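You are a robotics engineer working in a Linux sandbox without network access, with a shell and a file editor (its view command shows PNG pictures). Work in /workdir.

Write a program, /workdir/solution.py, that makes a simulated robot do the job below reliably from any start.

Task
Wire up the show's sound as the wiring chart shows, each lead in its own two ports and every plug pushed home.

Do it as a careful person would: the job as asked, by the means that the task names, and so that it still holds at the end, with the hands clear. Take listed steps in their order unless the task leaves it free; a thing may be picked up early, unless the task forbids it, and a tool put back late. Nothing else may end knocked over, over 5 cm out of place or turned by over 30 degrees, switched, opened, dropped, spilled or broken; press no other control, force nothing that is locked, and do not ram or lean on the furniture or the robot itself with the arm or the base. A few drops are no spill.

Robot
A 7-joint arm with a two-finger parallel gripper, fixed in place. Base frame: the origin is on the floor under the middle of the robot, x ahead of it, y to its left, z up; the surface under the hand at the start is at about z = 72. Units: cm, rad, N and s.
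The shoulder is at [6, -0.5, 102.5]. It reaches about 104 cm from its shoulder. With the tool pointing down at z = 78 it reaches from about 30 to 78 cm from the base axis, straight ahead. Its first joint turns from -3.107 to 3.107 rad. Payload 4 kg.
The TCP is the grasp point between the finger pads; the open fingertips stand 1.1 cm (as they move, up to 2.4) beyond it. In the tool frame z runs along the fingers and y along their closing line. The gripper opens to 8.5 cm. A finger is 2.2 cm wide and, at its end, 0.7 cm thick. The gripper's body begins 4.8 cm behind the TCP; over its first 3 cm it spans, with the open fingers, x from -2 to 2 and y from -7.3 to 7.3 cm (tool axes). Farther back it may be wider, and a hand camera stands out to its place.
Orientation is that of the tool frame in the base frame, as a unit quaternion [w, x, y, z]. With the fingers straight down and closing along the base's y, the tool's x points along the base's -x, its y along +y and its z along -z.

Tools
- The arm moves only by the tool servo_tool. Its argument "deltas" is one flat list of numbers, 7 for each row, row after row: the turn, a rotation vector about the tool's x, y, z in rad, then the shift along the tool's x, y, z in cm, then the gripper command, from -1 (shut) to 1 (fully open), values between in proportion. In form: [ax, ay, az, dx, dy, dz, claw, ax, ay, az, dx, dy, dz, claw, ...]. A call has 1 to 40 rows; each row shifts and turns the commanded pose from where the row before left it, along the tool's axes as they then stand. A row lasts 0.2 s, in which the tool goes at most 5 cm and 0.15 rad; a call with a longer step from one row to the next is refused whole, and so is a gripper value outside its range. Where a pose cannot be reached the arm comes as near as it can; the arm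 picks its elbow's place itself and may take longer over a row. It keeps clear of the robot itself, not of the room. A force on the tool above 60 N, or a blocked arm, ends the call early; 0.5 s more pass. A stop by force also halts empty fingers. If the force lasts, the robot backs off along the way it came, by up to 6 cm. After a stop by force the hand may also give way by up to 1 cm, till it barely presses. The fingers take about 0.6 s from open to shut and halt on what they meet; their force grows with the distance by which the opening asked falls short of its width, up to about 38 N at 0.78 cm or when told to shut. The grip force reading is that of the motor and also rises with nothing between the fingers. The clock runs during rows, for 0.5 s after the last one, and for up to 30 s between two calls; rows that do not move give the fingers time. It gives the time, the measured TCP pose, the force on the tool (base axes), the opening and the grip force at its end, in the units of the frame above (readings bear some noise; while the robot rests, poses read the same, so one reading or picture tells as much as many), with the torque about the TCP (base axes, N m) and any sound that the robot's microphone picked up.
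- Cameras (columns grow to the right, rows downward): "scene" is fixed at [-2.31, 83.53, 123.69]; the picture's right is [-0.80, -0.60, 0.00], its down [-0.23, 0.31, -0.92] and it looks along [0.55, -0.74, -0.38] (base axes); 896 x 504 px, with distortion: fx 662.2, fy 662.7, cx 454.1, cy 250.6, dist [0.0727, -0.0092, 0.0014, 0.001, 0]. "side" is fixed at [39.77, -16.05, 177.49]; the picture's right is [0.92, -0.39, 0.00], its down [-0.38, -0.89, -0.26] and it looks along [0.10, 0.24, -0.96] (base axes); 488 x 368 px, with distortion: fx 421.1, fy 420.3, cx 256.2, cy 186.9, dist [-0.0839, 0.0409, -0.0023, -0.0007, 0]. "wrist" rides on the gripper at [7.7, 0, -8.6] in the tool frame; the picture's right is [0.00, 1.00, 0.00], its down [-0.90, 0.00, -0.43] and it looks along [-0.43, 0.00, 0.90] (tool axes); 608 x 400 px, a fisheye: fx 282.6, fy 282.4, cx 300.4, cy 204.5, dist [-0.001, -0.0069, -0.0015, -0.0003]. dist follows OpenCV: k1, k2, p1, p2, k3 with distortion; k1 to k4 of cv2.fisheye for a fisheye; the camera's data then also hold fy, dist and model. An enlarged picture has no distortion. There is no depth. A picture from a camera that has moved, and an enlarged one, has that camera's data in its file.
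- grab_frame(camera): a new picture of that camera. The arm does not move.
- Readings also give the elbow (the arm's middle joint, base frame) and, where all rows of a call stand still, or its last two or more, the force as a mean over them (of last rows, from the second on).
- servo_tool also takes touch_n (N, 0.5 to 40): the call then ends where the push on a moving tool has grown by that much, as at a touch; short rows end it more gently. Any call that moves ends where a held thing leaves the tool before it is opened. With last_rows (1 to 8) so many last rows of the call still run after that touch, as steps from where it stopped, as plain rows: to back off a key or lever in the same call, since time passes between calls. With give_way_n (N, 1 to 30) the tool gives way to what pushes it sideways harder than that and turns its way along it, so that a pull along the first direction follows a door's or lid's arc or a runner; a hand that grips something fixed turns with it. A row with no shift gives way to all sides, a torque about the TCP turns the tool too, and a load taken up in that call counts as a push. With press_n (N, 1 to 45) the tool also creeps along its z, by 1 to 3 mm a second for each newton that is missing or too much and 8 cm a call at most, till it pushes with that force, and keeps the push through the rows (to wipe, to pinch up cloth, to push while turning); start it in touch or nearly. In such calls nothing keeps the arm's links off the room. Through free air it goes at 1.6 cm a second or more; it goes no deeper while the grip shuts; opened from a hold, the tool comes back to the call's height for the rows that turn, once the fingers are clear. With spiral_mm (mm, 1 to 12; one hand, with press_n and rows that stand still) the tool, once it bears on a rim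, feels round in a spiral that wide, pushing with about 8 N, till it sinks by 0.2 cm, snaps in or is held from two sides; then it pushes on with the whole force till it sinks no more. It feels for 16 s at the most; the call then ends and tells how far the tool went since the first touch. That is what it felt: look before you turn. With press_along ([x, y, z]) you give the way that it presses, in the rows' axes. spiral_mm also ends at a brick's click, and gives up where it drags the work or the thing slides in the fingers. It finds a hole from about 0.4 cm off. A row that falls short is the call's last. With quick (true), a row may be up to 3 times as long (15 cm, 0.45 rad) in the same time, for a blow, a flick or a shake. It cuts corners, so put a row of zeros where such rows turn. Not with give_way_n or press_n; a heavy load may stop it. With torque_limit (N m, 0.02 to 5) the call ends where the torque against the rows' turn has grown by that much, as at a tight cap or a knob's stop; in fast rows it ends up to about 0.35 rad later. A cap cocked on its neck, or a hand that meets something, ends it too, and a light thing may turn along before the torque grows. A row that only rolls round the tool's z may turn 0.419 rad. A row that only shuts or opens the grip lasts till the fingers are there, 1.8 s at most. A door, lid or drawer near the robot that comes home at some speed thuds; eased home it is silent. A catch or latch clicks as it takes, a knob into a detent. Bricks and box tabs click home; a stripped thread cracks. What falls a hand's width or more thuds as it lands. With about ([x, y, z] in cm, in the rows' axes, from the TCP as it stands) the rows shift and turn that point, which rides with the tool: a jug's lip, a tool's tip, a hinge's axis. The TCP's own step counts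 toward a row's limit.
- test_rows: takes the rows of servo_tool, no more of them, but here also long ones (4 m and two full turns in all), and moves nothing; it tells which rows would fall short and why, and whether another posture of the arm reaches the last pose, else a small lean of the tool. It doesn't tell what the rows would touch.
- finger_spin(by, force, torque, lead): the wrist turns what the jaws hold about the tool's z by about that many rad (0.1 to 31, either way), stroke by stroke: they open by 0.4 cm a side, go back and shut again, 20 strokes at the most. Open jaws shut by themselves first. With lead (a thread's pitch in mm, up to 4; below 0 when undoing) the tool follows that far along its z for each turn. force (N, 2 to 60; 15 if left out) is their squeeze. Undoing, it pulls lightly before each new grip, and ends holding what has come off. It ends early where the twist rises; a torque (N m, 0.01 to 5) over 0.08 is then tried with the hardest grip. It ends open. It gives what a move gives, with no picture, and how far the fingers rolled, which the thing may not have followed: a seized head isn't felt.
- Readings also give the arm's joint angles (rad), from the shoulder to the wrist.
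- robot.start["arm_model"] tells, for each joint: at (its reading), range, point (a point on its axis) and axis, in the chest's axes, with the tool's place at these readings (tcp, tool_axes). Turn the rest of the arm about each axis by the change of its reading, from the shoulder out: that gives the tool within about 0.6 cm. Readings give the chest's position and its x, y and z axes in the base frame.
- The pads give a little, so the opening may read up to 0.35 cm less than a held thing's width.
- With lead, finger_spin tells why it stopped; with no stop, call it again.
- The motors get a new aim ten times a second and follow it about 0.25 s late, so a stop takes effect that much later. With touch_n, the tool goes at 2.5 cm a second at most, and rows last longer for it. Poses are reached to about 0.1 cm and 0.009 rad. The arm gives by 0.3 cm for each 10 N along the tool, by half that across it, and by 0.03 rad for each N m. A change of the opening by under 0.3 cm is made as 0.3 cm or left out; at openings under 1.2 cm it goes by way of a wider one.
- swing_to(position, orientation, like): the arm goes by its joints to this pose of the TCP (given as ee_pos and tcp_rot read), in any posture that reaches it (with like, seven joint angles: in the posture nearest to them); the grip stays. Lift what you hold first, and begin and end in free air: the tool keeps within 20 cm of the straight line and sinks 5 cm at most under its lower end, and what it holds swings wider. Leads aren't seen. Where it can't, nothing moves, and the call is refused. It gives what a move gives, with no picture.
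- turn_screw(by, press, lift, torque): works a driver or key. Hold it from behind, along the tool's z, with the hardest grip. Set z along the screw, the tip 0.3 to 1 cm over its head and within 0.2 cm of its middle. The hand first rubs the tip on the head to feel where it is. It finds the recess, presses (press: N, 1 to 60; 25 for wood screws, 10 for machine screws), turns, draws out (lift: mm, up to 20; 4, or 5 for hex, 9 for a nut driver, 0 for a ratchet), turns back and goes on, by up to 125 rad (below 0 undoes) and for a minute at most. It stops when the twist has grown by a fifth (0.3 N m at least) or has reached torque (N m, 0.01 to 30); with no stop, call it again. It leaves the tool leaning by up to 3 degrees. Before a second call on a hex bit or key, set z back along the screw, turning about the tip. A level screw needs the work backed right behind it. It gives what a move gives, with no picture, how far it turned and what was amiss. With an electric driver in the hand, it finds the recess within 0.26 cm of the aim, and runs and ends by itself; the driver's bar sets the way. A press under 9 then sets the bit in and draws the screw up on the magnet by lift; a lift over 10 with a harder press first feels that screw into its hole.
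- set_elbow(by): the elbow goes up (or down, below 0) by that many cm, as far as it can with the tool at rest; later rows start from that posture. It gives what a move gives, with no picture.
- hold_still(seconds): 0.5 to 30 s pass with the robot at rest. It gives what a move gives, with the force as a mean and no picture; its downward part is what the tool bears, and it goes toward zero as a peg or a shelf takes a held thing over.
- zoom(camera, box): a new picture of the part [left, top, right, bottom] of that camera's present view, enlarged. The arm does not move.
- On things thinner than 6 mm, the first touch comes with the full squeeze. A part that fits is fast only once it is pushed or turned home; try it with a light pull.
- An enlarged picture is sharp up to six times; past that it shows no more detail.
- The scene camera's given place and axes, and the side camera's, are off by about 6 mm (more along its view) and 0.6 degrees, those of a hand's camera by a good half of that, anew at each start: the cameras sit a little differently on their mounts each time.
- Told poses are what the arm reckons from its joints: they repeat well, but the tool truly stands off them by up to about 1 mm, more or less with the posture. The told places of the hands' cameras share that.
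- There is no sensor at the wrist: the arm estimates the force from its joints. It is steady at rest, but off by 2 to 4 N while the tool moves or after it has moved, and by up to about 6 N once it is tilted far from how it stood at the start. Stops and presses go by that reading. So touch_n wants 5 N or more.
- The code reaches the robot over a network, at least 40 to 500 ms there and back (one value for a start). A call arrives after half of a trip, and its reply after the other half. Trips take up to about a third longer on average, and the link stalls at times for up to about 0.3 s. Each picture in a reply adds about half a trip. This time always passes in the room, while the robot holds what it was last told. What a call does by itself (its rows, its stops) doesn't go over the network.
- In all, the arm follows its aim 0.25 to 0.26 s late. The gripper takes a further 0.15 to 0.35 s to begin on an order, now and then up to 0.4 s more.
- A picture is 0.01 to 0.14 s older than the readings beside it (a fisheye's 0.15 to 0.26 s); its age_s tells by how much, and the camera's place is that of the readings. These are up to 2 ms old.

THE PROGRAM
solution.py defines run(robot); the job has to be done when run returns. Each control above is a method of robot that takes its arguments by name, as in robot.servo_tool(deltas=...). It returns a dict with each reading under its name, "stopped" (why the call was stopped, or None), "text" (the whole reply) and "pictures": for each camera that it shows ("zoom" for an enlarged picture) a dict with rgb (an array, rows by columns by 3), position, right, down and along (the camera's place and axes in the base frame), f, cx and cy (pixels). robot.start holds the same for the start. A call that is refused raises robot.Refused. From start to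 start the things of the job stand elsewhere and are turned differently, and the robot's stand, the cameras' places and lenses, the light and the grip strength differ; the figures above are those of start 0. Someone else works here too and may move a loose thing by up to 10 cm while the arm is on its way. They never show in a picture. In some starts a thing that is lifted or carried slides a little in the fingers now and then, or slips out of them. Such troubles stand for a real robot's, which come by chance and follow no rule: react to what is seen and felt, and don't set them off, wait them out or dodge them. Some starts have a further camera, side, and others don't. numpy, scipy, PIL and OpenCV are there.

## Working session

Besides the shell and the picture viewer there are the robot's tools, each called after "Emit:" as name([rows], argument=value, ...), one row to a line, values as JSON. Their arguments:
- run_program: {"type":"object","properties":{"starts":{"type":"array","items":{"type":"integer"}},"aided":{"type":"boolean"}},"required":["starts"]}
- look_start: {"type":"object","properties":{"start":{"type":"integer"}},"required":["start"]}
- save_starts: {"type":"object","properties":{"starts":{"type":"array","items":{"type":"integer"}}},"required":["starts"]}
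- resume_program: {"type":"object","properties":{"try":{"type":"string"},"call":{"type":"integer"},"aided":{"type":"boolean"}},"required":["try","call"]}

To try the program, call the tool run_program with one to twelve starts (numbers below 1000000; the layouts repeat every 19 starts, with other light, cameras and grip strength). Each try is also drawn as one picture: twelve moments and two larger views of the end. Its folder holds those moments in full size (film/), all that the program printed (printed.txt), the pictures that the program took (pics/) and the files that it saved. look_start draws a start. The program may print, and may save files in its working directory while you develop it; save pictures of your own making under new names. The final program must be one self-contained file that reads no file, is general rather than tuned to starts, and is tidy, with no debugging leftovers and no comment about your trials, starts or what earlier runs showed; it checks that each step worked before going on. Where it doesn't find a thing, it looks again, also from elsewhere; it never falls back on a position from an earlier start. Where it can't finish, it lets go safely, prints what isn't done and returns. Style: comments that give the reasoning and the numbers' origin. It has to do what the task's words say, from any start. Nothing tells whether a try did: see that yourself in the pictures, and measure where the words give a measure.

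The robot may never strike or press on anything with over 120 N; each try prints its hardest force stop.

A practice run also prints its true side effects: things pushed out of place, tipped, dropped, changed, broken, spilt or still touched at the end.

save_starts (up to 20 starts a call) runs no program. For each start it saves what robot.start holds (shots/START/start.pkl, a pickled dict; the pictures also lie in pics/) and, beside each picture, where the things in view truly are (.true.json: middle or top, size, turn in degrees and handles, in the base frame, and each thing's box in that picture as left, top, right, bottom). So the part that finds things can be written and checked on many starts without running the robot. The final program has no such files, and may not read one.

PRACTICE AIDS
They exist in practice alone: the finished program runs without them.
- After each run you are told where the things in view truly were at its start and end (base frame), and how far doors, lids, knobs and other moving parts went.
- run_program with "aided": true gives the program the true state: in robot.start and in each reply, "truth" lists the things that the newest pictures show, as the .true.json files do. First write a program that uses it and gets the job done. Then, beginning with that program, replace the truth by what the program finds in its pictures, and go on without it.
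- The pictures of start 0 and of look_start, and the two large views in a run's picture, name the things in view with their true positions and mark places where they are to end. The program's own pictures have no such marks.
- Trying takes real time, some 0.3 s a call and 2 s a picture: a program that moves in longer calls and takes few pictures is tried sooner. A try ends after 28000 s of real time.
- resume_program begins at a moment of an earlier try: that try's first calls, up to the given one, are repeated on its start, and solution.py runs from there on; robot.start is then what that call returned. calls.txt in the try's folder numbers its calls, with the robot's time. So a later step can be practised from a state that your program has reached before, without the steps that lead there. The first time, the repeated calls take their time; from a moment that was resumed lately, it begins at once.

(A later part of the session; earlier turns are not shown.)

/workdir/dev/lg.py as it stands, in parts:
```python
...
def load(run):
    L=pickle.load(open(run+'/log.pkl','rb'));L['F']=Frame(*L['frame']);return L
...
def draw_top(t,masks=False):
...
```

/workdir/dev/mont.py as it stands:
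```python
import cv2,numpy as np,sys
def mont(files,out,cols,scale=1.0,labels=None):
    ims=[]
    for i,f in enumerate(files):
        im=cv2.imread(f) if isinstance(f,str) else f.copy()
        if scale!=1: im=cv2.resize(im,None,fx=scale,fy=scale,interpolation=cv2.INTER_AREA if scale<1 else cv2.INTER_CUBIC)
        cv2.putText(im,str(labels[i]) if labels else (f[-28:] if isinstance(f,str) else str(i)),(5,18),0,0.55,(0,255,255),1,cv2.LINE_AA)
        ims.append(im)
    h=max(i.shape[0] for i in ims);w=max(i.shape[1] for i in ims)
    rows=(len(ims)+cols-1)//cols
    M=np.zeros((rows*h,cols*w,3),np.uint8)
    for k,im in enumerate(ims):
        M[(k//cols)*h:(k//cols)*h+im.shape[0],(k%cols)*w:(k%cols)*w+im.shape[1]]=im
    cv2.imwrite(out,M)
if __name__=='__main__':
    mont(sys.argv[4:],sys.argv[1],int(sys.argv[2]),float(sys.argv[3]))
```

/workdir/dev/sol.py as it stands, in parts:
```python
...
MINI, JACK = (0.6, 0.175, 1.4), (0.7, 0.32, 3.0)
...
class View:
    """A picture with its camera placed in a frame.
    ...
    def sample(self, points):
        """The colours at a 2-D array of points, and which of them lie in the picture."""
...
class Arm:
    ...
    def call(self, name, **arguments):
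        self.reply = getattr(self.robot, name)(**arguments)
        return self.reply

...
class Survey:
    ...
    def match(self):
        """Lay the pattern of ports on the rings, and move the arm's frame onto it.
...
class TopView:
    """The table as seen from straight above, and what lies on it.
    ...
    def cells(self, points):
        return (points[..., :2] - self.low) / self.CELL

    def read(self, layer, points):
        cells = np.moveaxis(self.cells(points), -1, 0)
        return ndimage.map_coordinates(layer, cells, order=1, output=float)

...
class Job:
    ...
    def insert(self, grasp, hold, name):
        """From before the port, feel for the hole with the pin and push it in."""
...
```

View /workdir/dev/chk/a.png

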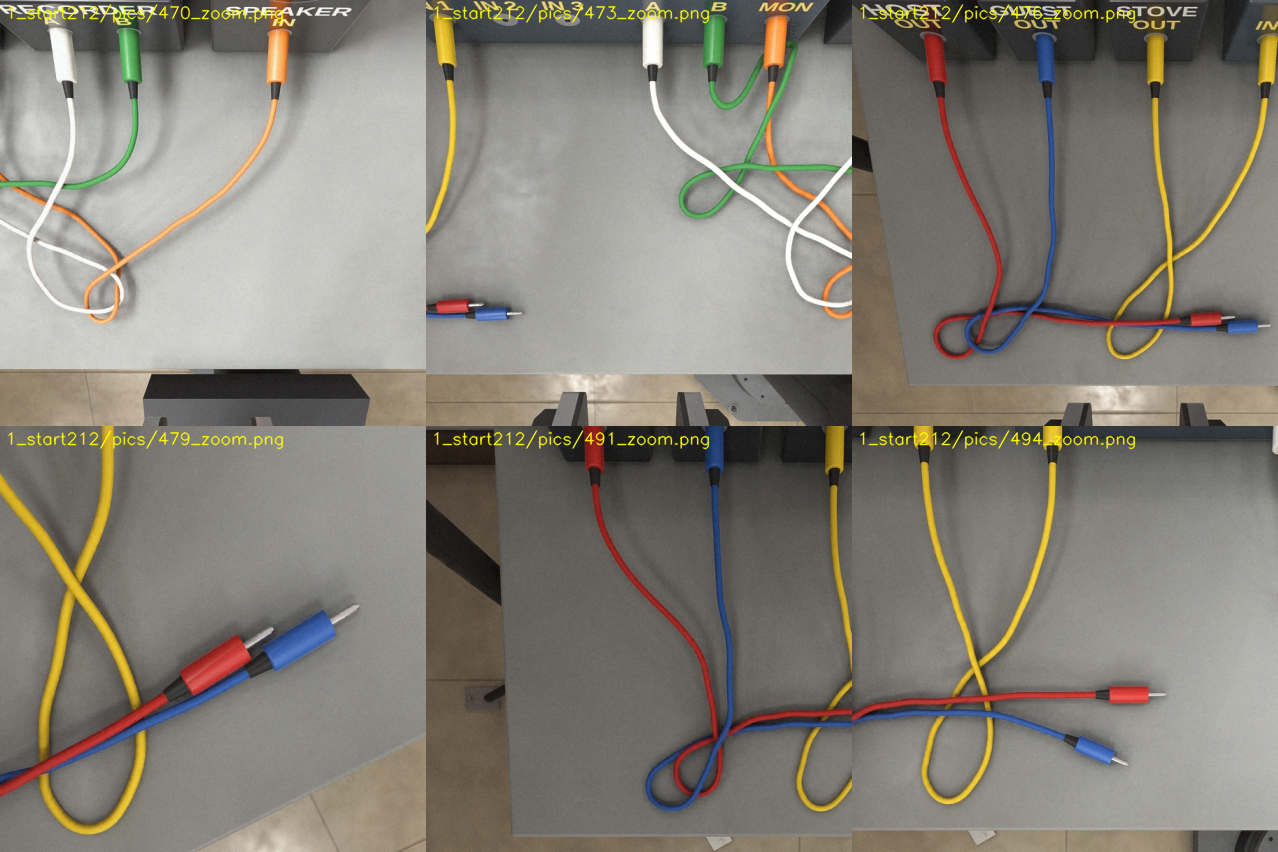

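```bash
cd /workdir; cat > solution.py <<'E'
import numpy as np
def run(robot):
    def show(tag, r):
        print(tag, r["clock"], r["ee_pos"], r["tcp_rot"], r.get("mean force", r["wrist_force"]), r["opening"], r["grip_force"], r["stopped"])
    robot.zoom(camera="wrist", box=[240, 160, 370, 290])
    for o in (1.9, 1.6, 1.3, 0.0):
        show(o, robot.servo_tool(deltas=[0]*6 + [2*o/8.5-1]))
        robot.hold_still(seconds=0.5)
        robot.zoom(camera="wrist", box=[240, 160, 370, 290])
E
```

```text
(no output)
```

Emit:
resume_program(try="041_start212", call=437)

```text
start 212: the program ran to its end; ended at 642 s after 13 calls; force stops 0; side effects: sd red lead a is still touched; sd blue lead is still touched; picture: runs/046_start212/film.png
truly, at the start (base frame, cm): red lead middle [65.5, -29.2, 72.4]; red plug middle [50.5, -26.7, 72.6], turned 96.0 degrees; red plug middle [51.2, -31.9, 72.6], turned -80.0 degrees; blue lead middle [60.5, -27.1, 72.4]; blue plug middle [46.9, -20.3, 72.6], turned -116.0 degrees; blue plug middle [46.1, -23.8, 72.6], turned -110.0 degrees; yellow lead middle [67.8, -40.9, 72.3]; yellow plug middle [53.6, -37.8, 72.6], turned -104.0 degrees; yellow plug middle [52.4, -41.4, 72.6], turned 61.0 degrees; white lead middle [7.0, -19.9, 72.4]; white plug middle [23.3, -19.6, 72.7], turned -164.0 degrees; white plug middle [22.2, -23.0, 72.7], turned 113.0 degrees; green lead middle [18.3, -38.1, 72.3]; green plug middle [34.2, -37.9, 72.7], turned 67.0 degrees; green plug middle [33.8, -41.7, 72.7], turned -90.0 degrees; orange lead middle [17.3, -20.8, 72.3]
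truly, at the end (base frame, cm): red lead middle [71.2, -25.4, 73.6]; red plug middle [53.1, -22.6, 73.4], turned -68.0 degrees; red plug middle [75.5, -42.3, 76.0], turned -2.0 degrees; blue lead middle [67.6, -25.7, 73.3]; blue plug middle [67.5, -42.3, 76.0], turned 2.0 degrees; blue plug middle [51.0, -21.2, 72.6], turned -106.0 degrees; yellow lead middle [58.0, -28.7, 73.5]; yellow plug middle [59.5, -42.3, 76.0], turned 7.0 degrees; yellow plug middle [51.3, -42.3, 76.0], turned 176.0 degrees; white lead middle [24.6, -30.6, 74.9]; white plug middle [19.2, -43.1, 76.0], turned -179.0 degrees; white plug middle [36.5, -43.1, 76.0], turned -169.0 degrees; green lead middle [26.4, -35.8, 74.9]; green plug middle [14.4, -43.1, 76.0], turned -179.0 degrees; green plug middle [32.1, -43.1, 76.0], turned -174.0 degrees; orange lead middle [17.1, -30.8, 74.3]
1.9 633.7 [55.5, -22.73, 74.77] [-0.114, -0.026, 0.992, 0.05] [-1.95, 0.32, -0.11] 1.88 0.1 None
1.6 636.1 [55.5, -22.72, 74.77] [-0.114, -0.026, 0.992, 0.05] [-1.9, 0.34, -0.12] 1.6 0.2 None
1.3 638.5 [55.5, -22.72, 74.76] [-0.114, -0.026, 0.992, 0.05] [-1.9, 0.33, -0.21] 1.44 6.3 None
0.0 640.8 [55.49, -22.71, 74.75] [-0.114, -0.026, 0.992, 0.051] [-1.47, 0.11, 1.18] 1.16 40.5 None
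```

```bash
cd /workdir; python3 dev/mont.py dev/chk/a.png 5 0.45 runs/046_start212/pics/*_zoom.png; cat > dev/grips.py <<'E'
import re,glob,sys
import numpy as np
rows=[]
for f in sorted(glob.glob('/workdir/runs/0[2-4]*/debug.txt')):
    L=open(f).read().split('\n')
    for i,l in enumerate(L):
        if not l.startswith('GRASP'): continue
        m=re.search(r'\[([^\]]*)\] \[([^\]]*)\] \[([^\]]*)\] ([\d.]+) cost ([\d.]+)',l)
        if not m: continue
        ang=[float(x) for x in m.group(3).split()]; cost=float(m.group(5)); op=float(m.group(4))
        prev=None;g=None;rest=[]
        for k in L[i+1:i+40]:
            if k.startswith(('GRASP','SCAN')): break
            mm=re.match(r'\s+#(\d+) servo t=\S+ \[([^\]]*)\] \[[^\]]*\] F\[([^\]]*)\] o=([\d.]+)',k)
            if mm and g is None:
                cur=(int(mm.group(1)),[float(x) for x in mm.group(2).split()],[float(x) for x in mm.group(3).split()],float(mm.group(4)))
                if prev and prev[1][2]<1.2 and cur[3]<prev[3]-0.2: g=(prev,cur,'limit' in k)
                prev=cur
            if k.startswith(('TROUBLE','PUTBACK','HOLD')): rest.append(k)
        if g: rows.append((f.split('/')[-2],g[1][0],l.split()[1],cost,ang[1],ang[2],op,g[1][3],g[1][1][2]-g[0][1][2],g[1][2][2]-g[0][2][2],g[2],[r[:45] for r in rest if not r.startswith('HOLD') or float(r.split()[3])>0.5]))
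print(len(rows))
import pickle;pickle.dump(rows,open('/workdir/dev/grips.pkl','wb'))
c=np.array([r[3] for r in rows]);print(np.histogram(c,[0,.3,.6,1,1.5,2,3,20])[0])
for r in rows:
    if r[0]>='025' and (r[3]>1.2 or r[10] or abs(r[8])>0.08): print(r[0],r[1],r[2][0],'c%.1f t%.0f r%.0f o%.1f>%.2f dz%.2f dF%.0f'%r[3:10],'STOP'*r[10],*r[11])
E
python3 dev/grips.py
```

```text
626
[355 103  90  51  23   4   0]
028_start26 93 g c0.0 t17 r0 o2.4>1.43 dz-0.11 dF0 
028_start26 424 b c1.0 t13 r6 o2.2>1.21 dz0.12 dF1 
028_start27 262 o c0.4 t17 r-3 o2.4>1.44 dz0.16 dF-1  HOLD 0.74947625 change 0.85 tilt 18.79 [2.51 
028_start27 291 r c1.3 t17 r-3 o2.2>1.20 dz0.03 dF0 
028_start27 319 r c1.4 t13 r6 o2.2>1.20 dz0.04 dF0 
028_start31 149 y c1.4 t13 r6 o2.2>1.20 dz0.03 dF0 
028_start34 312 o c1.6 t17 r-6 o2.0>1.43 dz0.01 dF0 
031_start41 226 w c1.8 t13 r9 o2.4>1.45 dz0.02 dF0 
031_start41 459 r c1.6 t13 r-6 o2.2>1.15 dz0.40 dF4 STOP PUTBACK TROUBLE the fingers are 0.00 cm apart, not 1.
031_start44 127 b c1.3 t17 r0 o2.2>1.20 dz0.03 dF-1 
031_start44 372 y c1.4 t17 r0 o2.2>1.20 dz0.02 dF0 
031_start44 461 y c2.0 t13 r9 o2.2>1.20 dz0.03 dF0 
031_start44 704 b c1.8 t13 r-6 o2.2>1.20 dz0.00 dF-1 
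031_start48 451 w c1.4 t13 r9 o2.4>1.44 dz-0.01 dF-1 
031_start52 162 b c2.0 t17 r3 o1.8>1.20 dz0.03 dF0 
031_start52 718 b c2.7 t13 r-9 o2.2>1.16 dz0.03 dF0 
031_start53 74 r c1.2 t17 r0 o2.2>1.21 dz0.01 dF0 
031_start53 105 o c1.4 t17 r-3 o2.4>1.44 dz0.01 dF0 
031_start53 657 r c1.4 t17 r0 o2.2>1.21 dz0.02 dF0 
031_start56 237 y c1.3 t13 r3 o2.2>1.19 dz0.00 dF0 
031_start58 326 y c1.2 t13 r6 o2.2>1.15 dz0.03 dF1 
031_start58 475 r c1.8 t13 r6 o2.2>1.20 dz0.03 dF0 
031_start64 508 b c1.4 t13 r-6 o2.2>1.19 dz0.01 dF0 
033_start133 368 r c0.0 t17 r0 o2.2>1.21 dz-0.10 dF0 
033_start133 509 w c1.5 t17 r3 o2.4>1.44 dz0.00 dF-1 
033_start135 151 g c2.0 t13 r-12 o2.0>1.44 dz0.01 dF0 
033_start137 97 r c1.3 t13 r6 o2.2>1.16 dz0.04 dF0 
033_start137 708 b c2.1 t13 r6 o2.2>0.32 dz0.50 dF3  TROUBLE the fingers are 0.32 cm apart, not 1.
033_start137 737 b c1.5 t17 r0 o2.2>1.21 dz0.02 dF0 
033_start141 68 r c1.7 t13 r6 o2.2>1.20 dz0.02 dF0 
033_start141 345 r c1.5 t13 r6 o2.2>0.36 dz0.53 dF3  TROUBLE the fingers are 0.36 cm apart, not 1.
033_start141 503 b c1.2 t17 r0 o2.2>1.20 dz0.03 dF0 
033_start144 182 g c1.5 t13 r-9 o2.4>1.43 dz0.02 dF0 
033_start145 359 y c1.4 t13 r6 o2.2>1.16 dz0.02 dF0 
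033_start145 536 r c1.4 t13 r6 o2.2>1.16 dz0.02 dF0 
033_start146 235 y c1.4 t13 r6 o2.2>1.19 dz0.01 dF0 
033_start150 186 g c1.3 t17 r-6 o2.4>1.44 dz0.04 dF0 
033_start151 371 y c1.2 t13 r3 o2.2>1.21 dz0.06 dF0 
042_start212 181 g c2.0 t13 r-12 o2.0>1.40 dz0.03 dF0 
042_start212 211 w c1.9 t13 r9 o2.4>1.40 dz0.00 dF0 
042_start212 397 r c1.6 t13 r-6 o2.2>1.20 dz0.01 dF0 
042_start213 96 r c1.3 t13 r6 o2.2>1.20 dz0.00 dF1 
042_start213 377 y c1.9 t17 r3 o1.8>1.20 dz0.00 dF0 
```

View /workdir/dev/chk/a.png

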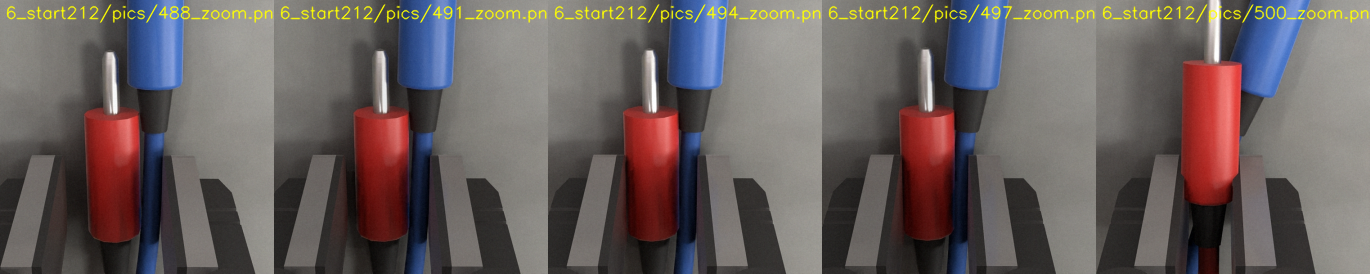

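```bash
cd /workdir; cat > solution.py <<'E'
import numpy as np
from scipy.spatial.transform import Rotation
def run(robot):
    def show(tag, r):
        print(tag, r["clock"], r["ee_pos"], r.get("mean force", r["wrist_force"]), r["opening"], r["grip_force"], r["stopped"]); return r
    def pic():
        robot.hold_still(seconds=0.5); robot.zoom(camera="wrist", box=[240, 160, 370, 290])
    w, x, y, z = robot.start["tcp_rot"]; up = Rotation.from_quat([x, y, z, w]).as_matrix()[2]
    claw = lambda o: [2 * o / 8.5 - 1]
    pic()
    r = show("soft", robot.servo_tool(deltas=sum([[0] * 6 + claw(o) for o in (1.9, 1.6, 1.3)], []))); pic()
    for k in range(2):
        r = show("lift", robot.servo_tool(deltas=[0, 0, 0, *(0.12 * up)] + claw(1.3) + ([0] * 6 + claw(1.3)) * 2)); pic()
    show("shut", robot.servo_tool(deltas=[0] * 6 + claw(0))); pic()
    show("up", robot.servo_tool(deltas=([0, 0, 0, *(2 * up)] + claw(0)) * 2)); pic()
E
```

```text
(no output)
```

Emit:
resume_program(try="041_start212", call=437)

```text
start 212: the program ran to its end; ended at 645 s after 17 calls; force stops 0; side effects: sd blue lead is still touched; picture: runs/047_start212/film.png
truly, at the start (base frame, cm): red lead middle [65.5, -29.2, 72.4]; red plug middle [50.5, -26.7, 72.6], turned 96.0 degrees; red plug middle [51.2, -31.9, 72.6], turned -80.0 degrees; blue lead middle [60.5, -27.1, 72.4]; blue plug middle [46.9, -20.3, 72.6], turned -116.0 degrees; blue plug middle [46.1, -23.8, 72.6], turned -110.0 degrees; yellow lead middle [67.8, -40.9, 72.3]; yellow plug middle [53.6, -37.8, 72.6], turned -104.0 degrees; yellow plug middle [52.4, -41.4, 72.6], turned 61.0 degrees; white lead middle [7.0, -19.9, 72.4]; white plug middle [23.3, -19.6, 72.7], turned -164.0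 degrees; white plug middle [22.2, -23.0, 72.7], turned 113.0 degrees; green lead middle [18.3, -38.1, 72.3]; green plug middle [34.2, -37.9, 72.7], turned 67.0 degrees; green plug middle [33.8, -41.7, 72.7], turned -90.0 degrees; orange lead middle [17.3, -20.8, 72.3]
truly, at the end (base frame, cm): red lead middle [71.8, -25.6, 73.7]; red plug middle [54.1, -24.5, 72.7], turned 54.0 degrees; red plug middle [75.5, -42.3, 76.0], turned -2.0 degrees; blue lead middle [67.5, -25.5, 74.4]; blue plug middle [67.5, -42.3, 76.0], turned 2.0 degrees; blue plug middle [51.1, -22.5, 75.5], turned 180.0 degrees; yellow lead middle [57.5, -28.5, 73.6]; yellow plug middle [59.5, -42.3, 76.0], turned 7.0 degrees; yellow plug middle [51.3, -42.3, 76.0], turned 176.0 degrees; white lead middle [24.6, -30.6, 74.9]; white plug middle [19.2, -43.1, 76.0], turned -179.0 degrees; white plug middle [36.5, -43.1, 76.0], turned -169.0 degrees; green lead middle [26.4, -35.8, 74.9]; green plug middle [14.4, -43.1, 76.0], turned -179.0 degrees; green plug middle [32.1, -43.1, 76.0], turned -174.0 degrees; orange lead middle [17.1, -30.8, 74.3]
soft 634.9 [55.5, -22.73, 74.77] [-1.93, 0.3, -0.16] 1.48 5.8 None
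lift 637.1 [55.53, -22.72, 74.98] [-1.26, 0.04, -0.7] 1.44 6.5 None
lift 639.5 [55.51, -22.7, 75.06] [-1.82, 0.1, 0.05] 1.44 6.6 None
shut 641.9 [55.47, -22.7, 74.99] [-1.29, 0.46, 2.4] 0.32 40.6 None
up 644.0 [55.47, -22.72, 79.06] [-2.0, 0.1, -0.2] 0.32 39.8 None
```

Emit:
resume_program(try="033_start141", call=344)

```text
start 141: the program ran to its end; ended at 544 s after 17 calls; force stops 0; side effects: sd yellow lead is still touched; picture: runs/048_start141/film.png
truly, at the start (base frame, cm): red lead middle [44.0, 62.0, 72.4]; red plug middle [38.7, 47.4, 72.6], turned -162.0 degrees; red plug middle [43.8, 47.1, 72.6], turned -87.0 degrees; blue lead middle [28.0, 60.9, 72.2]; blue plug middle [31.1, 46.0, 72.6], turned -161.0 degrees; blue plug middle [34.7, 47.3, 72.6], turned -161.0 degrees; yellow lead middle [42.5, 49.4, 72.3]; yellow plug middle [48.2, 35.3, 72.6], turned 33.0 degrees; yellow plug middle [51.4, 37.2, 72.6], turned 50.0 degrees; white lead middle [28.5, 12.7, 72.3]; white plug middle [30.4, 28.4, 72.7], turned 102.0 degrees; white plug middle [33.7, 27.7, 72.7], turned -8.0 degrees; green lead middle [45.5, -1.2, 72.3]; green plug middle [46.4, 14.7, 72.7], turned 145.0 degrees; green plug middle [50.1, 14.1, 72.7], turned 1.0 degrees; orange lead middle [36.7, 10.8, 72.3]
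truly, at the end (base frame, cm): red lead middle [38.4, 68.8, 73.4]; red plug middle [52.3, 65.5, 76.0], turned -91.0 degrees; red plug middle [40.4, 53.1, 72.9], turned -113.0 degrees; blue lead middle [37.1, 61.3, 73.2]; blue plug middle [52.3, 57.5, 76.0], turned -91.0 degrees; blue plug middle [35.3, 45.5, 72.6], turned 4.0 degrees; yellow lead middle [41.3, 51.3, 76.0]; yellow plug middle [52.3, 49.5, 76.0], turned 96.0 degrees; yellow plug middle [52.3, 41.3, 76.0], turned -96.0 degrees; white lead middle [36.0, 11.8, 73.0]; white plug middle [53.1, 9.2, 76.0], turned 89.0 degrees; white plug middle [34.0, 27.6, 72.7], turned -157.0 degrees; green lead middle [39.1, 12.9, 74.0]; green plug middle [53.1, 4.4, 76.0], turned 81.0 degrees; green plug middle [53.1, 22.1, 76.0], turned 90.0 degrees; orange lead middle [36.0, -2.7, 73.0]
soft 531.3 [40.08, 54.58, 74.85] [2.54, -0.69, 2.42] 1.43 4.8 None
lift 534.1 [40.05, 54.61, 74.94] [2.07, -0.34, 3.66] 1.4 3.1 None
lift 536.9 [40.05, 54.61, 75.11] [3.6, 0.32, 1.8] 1.32 1.3 None
shut 539.8 [40.09, 54.76, 75.45] [1.24, 0.11, 6.17] 0.39 26.9 None
up 542.4 [40.07, 54.54, 79.03] [2.6, 0.5, 1.4] 0.36 29.8 None
```

Emit:
resume_program(try="031_start41", call=458)

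```text
start 41: the program ran to its end; ended at 833 s after 17 calls; force stops 0; side effects: sd blue lead is still touched; picture: runs/049_start41/film.png
truly, at the start (base frame, cm): red lead middle [65.5, -29.2, 72.4]; red plug middle [50.5, -26.7, 72.6], turned 96.0 degrees; red plug middle [51.2, -31.9, 72.6], turned -80.0 degrees; blue lead middle [60.5, -27.1, 72.4]; blue plug middle [46.9, -20.3, 72.6], turned -116.0 degrees; blue plug middle [46.1, -23.8, 72.6], turned -110.0 degrees; yellow lead middle [67.8, -40.9, 72.3]; yellow plug middle [53.6, -37.8, 72.6], turned -104.0 degrees; yellow plug middle [52.4, -41.4, 72.6], turned 61.0 degrees; white lead middle [7.0, -19.9, 72.4]; white plug middle [23.3, -19.6, 72.7], turned -164.0 degrees; white plug middle [22.2, -23.0, 72.7], turned 113.0 degrees; green lead middle [18.3, -38.1, 72.3]; green plug middle [34.2, -37.9, 72.7], turned 67.0 degrees; green plug middle [33.8, -41.7, 72.7], turned -90.0 degrees; orange lead middle [17.3, -20.8, 72.3]
truly, at the end (base frame, cm): red lead middle [71.3, -26.2, 73.8]; red plug middle [53.7, -27.0, 72.8], turned 59.0 degrees; red plug middle [75.5, -42.3, 76.0], turned -1.0 degrees; blue lead middle [67.6, -26.1, 74.3]; blue plug middle [67.5, -42.3, 76.0], turned 161.0 degrees; blue plug middle [51.2, -24.9, 75.6], turned -177.0 degrees; yellow lead middle [56.9, -28.4, 73.5]; yellow plug middle [59.5, -42.3, 76.0], turned 18.0 degrees; yellow plug middle [51.3, -42.3, 76.0], turned 3.0 degrees; white lead middle [24.7, -30.9, 75.2]; white plug middle [19.2, -43.1, 76.0], turned 179.0 degrees; white plug middle [36.5, -43.1, 76.0], turned -179.0 degrees; green lead middle [27.2, -33.6, 75.2]; green plug middle [14.4, -43.1, 76.0], turned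 178.0 degrees; green plug middle [32.1, -43.1, 76.0], turned -160.0 degrees; orange lead middle [17.0, -31.2, 74.0]
soft 817.8 [55.42, -24.87, 74.84] [1.38, 1.39, 1.16] 1.47 5.0 None
lift 821.1 [55.42, -24.85, 74.94] [1.07, 1.61, 0.67] 1.47 5.3 None
lift 824.4 [55.42, -24.87, 75.04] [0.55, 1.37, 0.2] 1.47 5.3 None
shut 827.7 [55.41, -24.86, 75.0] [1.55, 0.73, 1.23] 0.32 32.1 None
up 830.8 [55.34, -24.85, 79.0] [3.3, 1.6, -0.7] 0.32 32.1 None
```

Emit:
resume_program(try="033_start137", call=707)

```text
start 137: the program ran to its end; ended at 1127 s after 17 calls; force stops 0; side effects: sd yellow lead is still touched; picture: runs/050_start137/film.png
truly, at the start (base frame, cm): red lead middle [52.9, -37.8, 72.4]; red plug middle [38.8, -34.0, 72.6], turned -51.0 degrees; red plug middle [37.9, -37.7, 72.6], turned 72.0 degrees; blue lead middle [60.3, -21.2, 72.3]; blue plug middle [45.5, -24.4, 72.6], turned 101.0 degrees; blue plug middle [46.8, -28.0, 72.6], turned 63.0 degrees; yellow lead middle [66.2, -32.9, 72.3]; yellow plug middle [51.2, -34.9, 72.6], turned -74.0 degrees; yellow plug middle [52.2, -38.5, 72.6], turned 62.0 degrees; white lead middle [19.3, -24.0, 72.3]; white plug middle [34.2, -20.0, 72.7], turned 99.0 degrees; white plug middle [35.3, -23.6, 72.7], turned -69.0 degrees; green lead middle [10.7, -38.4, 72.4]; green plug middle [26.6, -38.5, 72.7], turned 91.0 degrees; green plug middle [26.0, -41.9, 72.7], turned 84.0 degrees; orange lead middle [7.1, -35.9, 72.7]
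truly, at the end (base frame, cm): red lead middle [65.4, -38.1, 74.3]; red plug middle [75.5, -42.3, 76.0], turned 180.0 degrees; red plug middle [46.9, -42.3, 76.0], turned 0.0 degrees; blue lead middle [67.5, -25.8, 73.0]; blue plug middle [67.5, -42.3, 76.0], turned 178.0 degrees; blue plug middle [50.8, -26.7, 72.6], turned -58.0 degrees; yellow lead middle [56.9, -28.1, 76.1]; yellow plug middle [51.3, -42.3, 76.0], turned 4.0 degrees; yellow plug middle [59.5, -42.3, 76.0], turned 8.0 degrees; white lead middle [27.7, -29.2, 73.7]; white plug middle [19.2, -43.1, 76.0], turned -179.0 degrees; white plug middle [36.5, -43.1, 76.0], turned -167.0 degrees; green lead middle [4.8, -32.3, 72.9]; green plug middle [14.4, -43.1, 76.0], turned -1.0 degrees; green plug middle [20.1, -31.6, 72.7], turned 95.0 degrees; orange lead middle [2.3, -32.4, 73.7]
soft 1110.7 [52.73, -26.11, 75.0] [-2.23, -3.33, 1.61] 1.36 1.4 stopped in row 3: the held thing left the tool; the commanded pose is now the measured one
lift 1113.1 [52.72, -26.08, 75.14] [-3.13, -2.06, 0.0] 1.36 1.1 None
lift 1115.5 [52.8, -26.06, 75.25] [-2.35, -1.09, -0.97] 1.36 0.2 None
shut 1122.4 [52.76, -26.09, 75.35] [-3.55, -2.46, 0.08] 0.48 6.3 None
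up 1125.4 [52.71, -26.07, 79.23] [-1.4, 0.2, -2.5] 0.27 35.5 None
```

```bash
cd /workdir; awk '$2>1080 && $2<1560 {printf "%s:%d:%s ", $1,$2,substr($4,1,2)}' runs/041_start213/calls.txt | fold -w 220; echo; cat > dev/zn.py <<'E'
"""zn.py RUN out cols scale call... : montage of the zoom pictures of these calls"""
import sys,glob;sys.path.insert(0,'/workdir/dev')
from mont import mont
run=sys.argv[1]
calls=[int(l.split()[0]) for l in open(f'/workdir/runs/{run}/calls.txt') if l.split()[3]=='zoom']
files=sorted(glob.glob(f'/workdir/runs/{run}/pics/*_zoom.png'),key=lambda f:int(f.split('/')[-1].split('_')[0]))
m=dict(zip(calls,files));want=[int(a) for a in sys.argv[5:]]
mont([m[c] for c in want],sys.argv[2],int(sys.argv[3]),float(sys.argv[4]),labels=want)
E
```

```text
629:1082:se 630:1084:se 631:1085:se 632:1086:te 633:1091:se 634:1091:zo 635:1093:se 636:1099:se 637:1100:se 638:1102:se 639:1102:te 640:1104:se 641:1104:zo 642:1105:te 643:1108:se 644:1115:sw 645:1115:te 646:1116:se 647:
1117:zo 648:1117:te 649:1120:se 650:1122:se 651:1122:zo 652:1122:te 653:1125:se 654:1126:se 655:1127:zo 656:1127:te 657:1131:se 658:1131:zo 659:1131:te 660:1133:se 661:1135:se 662:1135:zo 663:1135:te 664:1138:se 665:1138
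:zo 666:1139:te 667:1142:se 668:1144:se 669:1147:se 670:1149:se 671:1150:se 672:1151:te 673:1155:se 674:1157:se 675:1165:se 676:1165:te 677:1168:se 678:1170:se 679:1170:zo 680:1171:te 681:1173:se 682:1174:zo 683:1174:te 
684:1177:se 685:1177:zo 686:1178:te 687:1180:se 688:1180:zo 689:1181:te 690:1183:se 691:1183:zo 692:1184:te 693:1186:se 694:1187:zo 695:1187:te 696:1191:se 697:1191:zo 698:1192:te 699:1196:se 700:1197:se 701:1200:se 702:
1202:se 703:1202:te 704:1208:se 705:1208:zo 706:1209:te 707:1212:se 708:1213:se 709:1213:zo 710:1214:te 711:1216:se 712:1217:zo 713:1217:te 714:1224:se 715:1226:se 716:1228:se 717:1228:te 718:1232:se 719:1232:zo 720:1233
:te 721:1237:se 722:1237:zo 723:1237:te 724:1240:se 725:1241:se 726:1242:zo 727:1242:te 728:1245:se 729:1245:zo 730:1246:te 731:1249:se 732:1250:zo 733:1250:te 734:1252:se 735:1252:zo 736:1253:te 737:1255:se 738:1255:zo 
739:1256:te 740:1259:se 741:1261:se 742:1263:se 743:1265:se 744:1265:te 745:1268:se 746:1268:zo 747:1268:te 748:1271:se 749:1273:se 750:1276:sw 751:1276:te 752:1278:se 753:1278:zo 754:1279:te 755:1281:se 756:1282:zo 757:
1282:te 758:1289:se 759:1290:se 760:1293:se 761:1294:se 762:1295:te 763:1298:se 764:1299:zo 765:1299:te 766:1303:se 767:1305:se 768:1305:zo 769:1305:te 770:1308:se 771:1308:zo 772:1309:te 773:1311:se 774:1311:zo 775:1312
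:te 776:1314:se 777:1314:zo 778:1315:te 779:1317:se 780:1318:zo 781:1318:te 782:1321:se 783:1323:se 784:1323:zo 785:1324:te 786:1330:se 787:1332:se 788:1334:se 789:1335:te 790:1338:se 791:1339:zo 792:1339:te 793:1343:se 
794:1344:se 795:1345:zo 796:1345:te 797:1348:se 798:1348:zo 799:1348:te 800:1351:se 801:1351:zo 802:1352:te 803:1355:se 804:1356:zo 805:1356:te 806:1358:se 807:1358:zo 808:1359:te 809:1361:se 810:1361:zo 811:1362:te 812:
1365:se 813:1365:zo 814:1366:te 815:1368:se 816:1369:zo 817:1369:te 818:1372:se 819:1372:zo 820:1373:te 821:1375:se 822:1375:zo 823:1376:te 824:1378:se 825:1378:zo 826:1379:te 827:1381:se 828:1381:zo 829:1382:te 830:1386
:se 831:1386:zo 832:1387:te 833:1391:se 834:1393:se 835:1395:se 836:1395:te 837:1401:se 838:1403:se 839:1403:zo 840:1403:te 841:1406:se 842:1407:zo 843:1407:te 844:1410:se 845:1411:se 846:1411:zo 847:1412:te 848:1419:se 
849:1420:se 850:1422:se 851:1424:se 852:1424:te 853:1428:se 854:1428:zo 855:1429:te 856:1433:se 857:1433:zo 858:1433:te 859:1436:se 860:1438:se 861:1438:zo 862:1438:te 863:1441:se 864:1441:zo 865:1442:te 866:1445:se 867:
1446:zo 868:1446:te 869:1448:se 870:1450:se 871:1450:zo 872:1450:te 873:1452:se 874:1453:zo 875:1453:te 876:1457:se 877:1459:se 878:1461:se 879:1461:te 880:1464:se 881:1464:zo 882:1464:te 883:1467:se 884:1470:sw 885:1470
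:te 886:1472:se 887:1472:zo 888:1473:te 889:1475:se 890:1477:se 891:1477:zo 892:1478:te 893:1484:se 894:1487:se 895:1488:se 896:1489:te 897:1492:se 898:1493:zo 899:1493:te 900:1497:se 901:1497:zo 902:1498:te 903:1500:se 
904:1501:zo 905:1501:te 906:1503:se 907:1504:zo 908:1505:te 909:1507:se 910:1507:zo 911:1508:te 912:1510:se 913:1510:zo 914:1511:te 915:1514:se 916:1514:zo 917:1515:te 918:1519:se 919:1519:zo 920:1519:te 921:1523:se 922:
1523:zo 923:1524:te 924:1526:se 925:1527:zo 926:1527:te 927:1530:se 928:1530:zo 929:1531:te 930:1534:se 931:1535:zo 932:1535:te 933:1537:se 934:1537:zo 935:1538:te 936:1540:se 937:1540:zo 938:1541:te 939:1544:se 940:1544
:zo 941:1545:te 942:1547:se 943:1550:sw 944:1551:te 945:1552:se 946:1552:zo 947:1553:te 948:1555:se 949:1556:zo 950:1557:te 
```

```bash
cd /workdir; python3 dev/zn.py 041_start213 dev/chk/a.png 4 0.55 647 665 679 697 705 712 719 738 746 756 764 784
```

```text
(no output)
```

View /workdir/dev/chk/a.png

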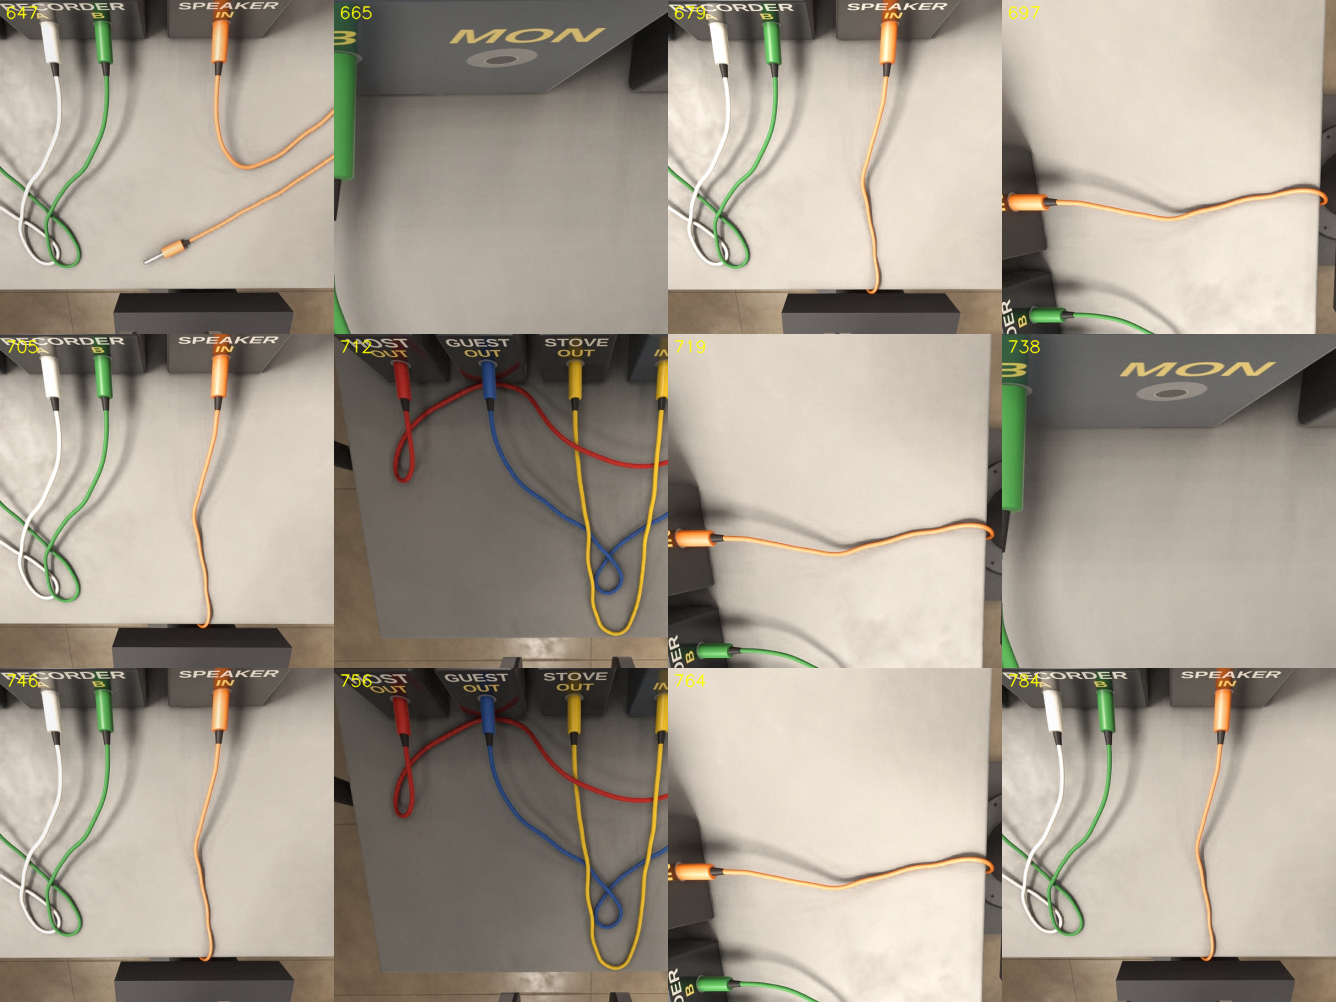

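```bash
cd /workdir; cat dev/src/d_leads.py; cat runs/041_start213/pics/$(ls runs/041_start213/pics | grep zoom.json | head -1)
```

```text
# -------------------------------------------------------------------- finding the leads

# A plug's score is 1 if all of it shows.  Under 0.5 it is partly covered, or it is no plug
# but a bundle of cords.
SURE, FAINT = 0.5, 0.28


class Plug:
    """A plug on the table: the middle of its barrel and the heading of its pin."""

    def __init__(self, colour, size, middle, yaw, score):
        self.colour, self.size, self.score = colour, size, score
        self.middle, self.yaw = middle, yaw

    def at(self, ahead):
        return self.middle + np.multiply.outer(ahead, heading(self.yaw))


def table_layers(rgb, seen):
    """The colour layers of a picture of the table, with layers for white and black."""
    table = np.median(rgb[seen], axis=0)
    layers = colour_layers(rgb, table)
    # White and black are told against the table near by, which has glare and shadows.
    grey = rgb.mean(2)
    coarse = cv2.resize(grey, None, fx=0.25, fy=0.25, interpolation=cv2.INTER_AREA)
    ground = cv2.resize(ndimage.percentile_filter(coarse, 60, size=15), grey.shape[::-1]) + 1.0
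    neutral = rgb / table * table.mean()
    room = np.maximum(np.minimum(1.75 * ground, 245) - ground, 20)      # glare leaves less
    colourless = sum(layers.values()) < 0.3
    layers["white"] = np.clip((neutral.min(2) - ground) / room * 3 - 1, 0, 1) * colourless
    layers["black"] = np.clip((0.7 - neutral.max(2) / ground) / 0.2, 0, 1)
    return layers


class TopView:
    """The table as seen from straight above, and what lies on it.

    It is pieced together from tiles: a view, and the two corners of the part that it shows.
    loose gives the size and number of each colour's loose plugs, plugged the ports in use.
    """

    CELL = 0.07     # about a pixel of the enlarged pictures; a cord is 6 cells wide
    LEVEL = 0.6     # the height of the plugs' axes: there the picture is true to place

    def __init__(self, tiles, loose, plugged):
        corners = np.array([corner for _, *pair in tiles for corner in pair])
        self.low, high = corners.min(0), corners.max(0)
        ticks = [np.arange(a, b, self.CELL) for a, b in zip(self.low, high)]
        x, y = np.meshgrid(*ticks, indexing="ij")
        self.points = np.dstack([x, y, np.full_like(x, self.LEVEL)])
        self.layers = {colour: np.zeros(x.shape, np.float32) for colour in (*COLOURS, "black")}
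        slant = np.full(x.shape, np.inf)
        for view, (_, right), (_, left) in tiles:
            part = np.s_[:, slice(*np.searchsorted(y[0], (right, left)))]
            rgb, seen = view.sample(self.points[part])
            # Plugs that are in their ports hang in front of the table in the picture.
            hidden = np.zeros(x.shape, np.uint8)
            for port in plugged:
                box = view.project(port + grid((0, -BARREL - SLEEVE), (-0.9, 0.9), (-0.7, 0.7)))
                outline = self.cells(view.on_plane(box, 2, self.LEVEL))[:, ::-1]
                cv2.fillConvexPoly(hidden, cv2.convexHull(outline.astype(np.int32)), 1)
            # Where tiles overlap, the one that looks most nearly straight down wins.
            shown = seen & (hidden[part] == 0)
            offset = np.where(shown, np.abs(y[part] - (left + right) / 2), np.inf)
            better = offset < slant[part]
            slant[part][better] = offset[better]
            for colour, layer in table_layers(cv2.GaussianBlur(rgb, (0, 0), 0.7), seen).items():
                self.layers[colour][part][better] = layer[better]
        self.seen = np.isfinite(slant)
        self.dark = self.layers.pop("black")
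        self.filled = np.minimum(sum(self.layers.values()), 1)
        self.loose_ends = {colour: count for colour, (_, count) in loose.items()}
        self.plugs = [plug for colour, (size, count) in loose.items()
                      for plug in self.find_plugs(colour, size)[:count]]

    def cells(self, points):
        return (points[..., :2] - self.low) / self.CELL

    def read(self, layer, points):
        cells = np.moveaxis(self.cells(points), -1, 0)
        return ndimage.map_coordinates(layer, cells, order=1, output=float)

    def leads_with(self, loose_ends, but=None):
        """A layer of the leads that have so many loose ends, widened by 0.5 cm."""
        layers = [self.layers[colour] for colour in COLOURS
                  if self.loose_ends.get(colour, 0) == loose_ends and colour != but]
        return cv2.dilate(np.max([0 * self.filled, *layers], 0), np.ones((15, 15)))

    def find_plugs(self, colour, size):
        """Plugs of one colour, the clearest first: a barrel, the black sleeve, then the cord."""
        own = self.layers[colour]
        # Another lead may lie over a plug, so its colour doesn't count against one.
        other = self.filled - own - (self.layers["white"] if colour != "white" else 0)
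        other = np.maximum(other, 0)
        without_glints = cv2.morphologyEx(own, cv2.MORPH_CLOSE, np.ones((4, 4)))
        barrel = 2 * np.maximum(without_glints, 0.6 * other) - 1
        sleeve = 2 * np.maximum(self.dark, 0.35 * other) - 1
        # Only a barrel, not a cord, fills most of a square of 1 cm.
        square = (round(1 / self.CELL),) * 2
        likely = (cv2.blur(barrel, square) > 0.25) & (cv2.blur(own, square) > 0.25)
        starts = self.points[::3, ::3][likely[::3, ::3]]

        def score(places, r=size[0]):
            """For each (x, y, yaw): a full barrel, none of its colour round it, and a tail."""
            def mean(layer, ahead, aside):
                offsets = np.exp(1j * places[:, 2:]) * plan(grid(ahead, aside))
                return self.read(layer, flat(plan(places)[:, None] + offsets)).mean(1)

            along, aside = np.linspace(-1.25, 1.25, 7), (0.13 - r, -0.25, 0, 0.25, r - 0.13)
            body = (mean(barrel, along, aside) + np.minimum(3 * mean(own, along, aside) - 1, 0)
                    - 0.4 * mean(own, along[1:-1], (-r - 0.12, r + 0.12))
                    - 0.3 * mean(own, (-1.6, 1.6), (-0.42, 0.42)))
            tail = (0.75 * mean(sleeve, (-1.75, -1.95, -2.15), (-0.14, 0, 0.14))
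                    + 0.25 * mean(barrel, (-2.7, -2.95), [0]))
            return body * (0.6 + 0.4 * tail)

        plugs, yaws = [], rad(np.arange(0, 360, 12))
        places = np.array([(x, y, yaw) for x, y, _ in starts for yaw in yaws]).reshape(-1, 3)
        scores = score(places)
        while len(scores) and scores.max() > FAINT / 2:
            best = places[scores.argmax()]
            for reach in (0.16, 0.08, 0.04):
                near = best + grid(*[(-1, -0.5, 0, 0.5, 1)] * 3) * [reach, reach, reach * 0.8]
                fits = score(near)
                best = near[fits > fits.max() - 0.003].mean(0)
            plug = Plug(colour, size, np.r_[best[:2], size[0]], best[2], fits.max())
            if plug.score > FAINT and -STRIP < plug.middle[0] < -0.55:
                plugs.append(plug)
            gap = np.abs(plan(places)[:, None] - plan(plug.at(np.linspace(-1.2, 1.2, 7))))
            scores[gap.min(1) < 2 * size[0] - 0.3] = 0      # two barrels can't overlap
        return sorted(plugs, key=lambda plug: -plug.score)

    def follow(self, colour, start, yaws):
        """A cord from a point on, as far as it can be followed: a point every 0.5 cm.

        It leaves in one of those headings.  The 150 best paths so far are carried along.
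        """
        own = self.layers[colour]
        # Going on under another lead costs little, over the bare table much.
        gain = 1.5 * own + 0.45 * (self.filled - own)
        gain = cv2.GaussianBlur(gain, (0, 0), 0.15 / self.CELL) - 0.5
        paths, totals = np.full((len(yaws), 1), plan(start)), np.zeros(len(yaws))
        turns = rad(np.arange(-24, 25, 4))      # a cord bends no tighter than 1.2 cm
        best = (0, paths[0])
        for _ in range(int(2 * CORD_LENGTH)):
            yaws = (yaws[:, None] + turns).ravel()
            ends = np.repeat(paths[:, -1], len(turns)) + 0.5 * np.exp(1j * yaws)
            in_view = self.read(self.seen, flat(ends)) > 0.5
            gains = np.where(in_view, self.read(gain, flat(ends)), -0.5)
            totals = (totals[:, None] - 2 * turns ** 2).ravel() + gains
            keep = np.argsort(-totals)[:150]
            paths = np.column_stack([paths[keep // len(turns)], ends[keep]])
            yaws, totals = yaws[keep], totals[keep]
            if totals[0] > best[0]:
                best = (totals[0], paths[0])
            elif totals[0] < best[0] - 1.5:
                break
        return flat(best[1], CORD_R)

    def trace(self, plug):
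        """The cord from a plug's sleeve on."""
        return self.follow(plug.colour, plug.at(-TO_CORD), np.array([plug.yaw + np.pi]))

    def cord_ends(self, colour, size):
        """Stand-ins for a plug that isn't seen, at the places where its cord is lost to view."""
        labels, count = ndimage.label(self.layers[colour] > 0.5)
        if count == 0:
            return []
        piece = self.points[labels == 1 + np.bincount(labels.ravel())[1:].argmax()]
        cord = piece[[len(piece) // 4]]
        ends = []
        for _ in range(2):      # out to one end, and from there to the other
            cord = self.follow(colour, cord[-1], rad(np.arange(0, 360, 30)))
            if len(cord) > 8:
                along = unit(cord[-2] - cord[-5])
                middle = cord[-2] + TO_CORD * along
                ends.append(Plug(colour, size, middle, np.angle(plan(along)), 0))
        return ends

    def draw(self, layer, points, width, value):
        """Set layer to value along a line through the points."""
        cells = np.round(16 * self.cells(points)[:, ::-1]).astype(np.int32)
        cv2.polylines(layer, [cells], False, value, max(1, round(width / self.CELL)), shift=4)

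    def heights(self, target=None):
        """How high the leads lie at each cell, without the target plug."""
        own = self.layers[target.colour].copy() if target else 0
        rest = self.filled - own
        if target:
            self.draw(own, target.at(np.array([-1.6, 1.2])), 2 * target.size[0] + 0.6, 0)
            pin = target.at(np.array([1.4, 1.4 + target.size[2]]))
            self.draw(own, pin, 1.1, 0)
            if target.colour != "white":    # a bare pin glints like the white lead
                glint = self.layers["white"].copy()
                self.draw(glint, pin, 1.1, 0)
                rest = rest - self.layers["white"] + glint
        heights = ((own + rest > 0.5) * 2 * CORD_R).astype(np.float32)
        if target:
            # A cord that crosses the barrel is stiff enough to stay high on either side.
            axis = target.at(np.linspace(-BARREL / 2, BARREL / 2, 15))
            crossed = axis[self.read(rest, axis) > 0.5]
            if len(crossed):
                distance = np.linalg.norm((self.points - crossed.mean(0))[..., :2], axis=2)
                heights += (heights > 0) * np.maximum(2 * target.size[0] - 0.25 * distance, 0)
        for plug in self.plugs:
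            if plug is not target and plug.score > SURE:
                r, pin_r, pin = plug.size
                sleeve_to_tip = plug.at(np.array([-2.2, 1.4 + pin - pin_r]))
                self.draw(heights, sleeve_to_tip, max(2 * pin_r, 0.5), r + 0.35)
                self.draw(heights, plug.at(np.array([-1.1, 1.1])), 2 * r, 2 * r)
        return heights
{"position": [40.56, -19.93, 111.98], "right": [0.8329, -0.5534, -0.0043], "down": [-0.4182, -0.6346, 0.6499], "along": [-0.3624, -0.5395, -0.76], "f": 646.3, "cx": 53.8, "cy": 484.3, "age_s": 0.224}
```

```bash
cd /workdir; sed -n 1,45p dev/src/c_chart.py; cat > dev/off9.py <<'E'
import sys,glob,json;sys.path.insert(0,'/workdir/dev')
from lg import *
def pics(run):
    calls=[int(l.split()[0]) for l in open(f'/workdir/runs/{run}/calls.txt') if l.split()[3]=='zoom']
    files=sorted(glob.glob(f'/workdir/runs/{run}/pics/*_zoom.png'),key=lambda f:int(f.split('/')[-1].split('_')[0]))
    return dict(zip(calls,files))
def pic(f):
    p={k:np.array(v) if isinstance(v,list) else v for k,v in json.load(open(f[:-3]+'json')).items()};p['rgb']=np.ascontiguousarray(cv2.imread(f)[...,::-1]);return p
if __name__=='__main__':
    L=load('/workdir/runs/042_start213');P=pics('041_start213')
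    ims=[]
    for c in (647,):
        v=View(pic(P[c]),L['F'],L['mount'])
        for lo,hi in (((-29,-50),(0,-22)),):
            t=TopView([(v,np.array(lo),np.array(hi))],{'orange':(JACK,2)},[])
            print(c,[(p.middle.round(1),round(p.score,2)) for p in t.plugs])
            t.rgb=v.sample(t.points)[0]
            ims+=[draw_top(t),draw_top(t,True)]
            for pt in ((-23.6,-31.3),):
                i,j=t.cells(np.array(pt)).astype(int);print(t.rgb[i-12:i+13:2,j].astype(int), np.median(t.rgb.reshape(-1,3),0))
    mont(ims,'/workdir/dev/chk/a.png',2,1.5)
E
python3 dev/off9.py
```

```text
# -------------------------------------------------------------------- reading the chart

# Hues in degrees, once the ground is made grey; white has none.
HUES = {"red": 0, "orange": 25, "yellow": 49, "green": 125, "blue": 218}
COLOURS = [*HUES, "white"]


def colour_layers(rgb, ground):
    """For each colour of lead but white, how much each pixel looks like it, from 0 to 1."""
    hue, saturation, value = cv2.split(cv2.cvtColor((rgb + 4) / (ground + 4), cv2.COLOR_RGB2HSV))
    nearest = np.abs(wrap(rad(hue[..., None] - list(HUES.values())))).argmin(-1)
    # The green is a dull one: its saturation is 0.45, that of the others 0.7.
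    vivid = np.clip((saturation - np.where(nearest == 3, 0.17, 0.25)) / 0.2, 0, 1) * (value > 0.25)
    return {colour: (vivid * (nearest == i)).astype(np.float32) for i, colour in enumerate(HUES)}


def on_board(px):
    """Points on a plane that leans behind the mixer about as the chart does, 1 mm a pixel.

    As long as the camera stands still, it doesn't matter that the chart is off this plane.
    """
    z = 40 - px[..., 1] / 10
    return np.stack([13 + 0.3 * z, 35 - px[..., 0] / 10, z], -1)


def find_rows(view):
    """Ways to see the chart: its rows' colours from the top, and a homography.

    Each row is a coloured bar between two labels.  The homography takes (along, row), where
    the bars run from along = 0 to 1, to the pixels of on_board.
    """
    rgb, _ = view.sample(on_board(np.dstack(np.meshgrid(np.arange(700), np.arange(420)))))
    paper = np.median(rgb[150:300, 280:420], axis=(0, 1))
    bars = {}
    for colour, layer in colour_layers(cv2.GaussianBlur(rgb, (0, 0), 0.8), paper).items():
        labels, _ = ndimage.label(layer > 0.3)
        found = []
        for i, box in enumerate(ndimage.find_objects(labels), 1):
            y, x = np.nonzero(labels[box] == i) + np.array([[box[0].start], [box[1].start]])
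            length = 12 ** 0.5 * x.std()        # the spread of an evenly filled bar
            if 70 < length < 190 and 4 < len(x) / length < 18:      # about 12 by 1 cm
                line = np.polyfit(x, y, 1)
                ends = x.mean() + np.array([-0.5, 0.5]) * length
                if abs(line[0]) < 0.5 and (y - np.polyval(line, x)).std() < 6:
647 []
[[207 198 185]
 [206 197 183]
 [208 198 184]
 [207 198 184]
 [204 195 182]
 [202 192 179]
 [201 191 178]
 [199 187 176]
 [195 184 171]
 [190 178 165]
 [184 171 158]
 [190 160 140]
 [215 147  96]] [201. 190. 177.]
```

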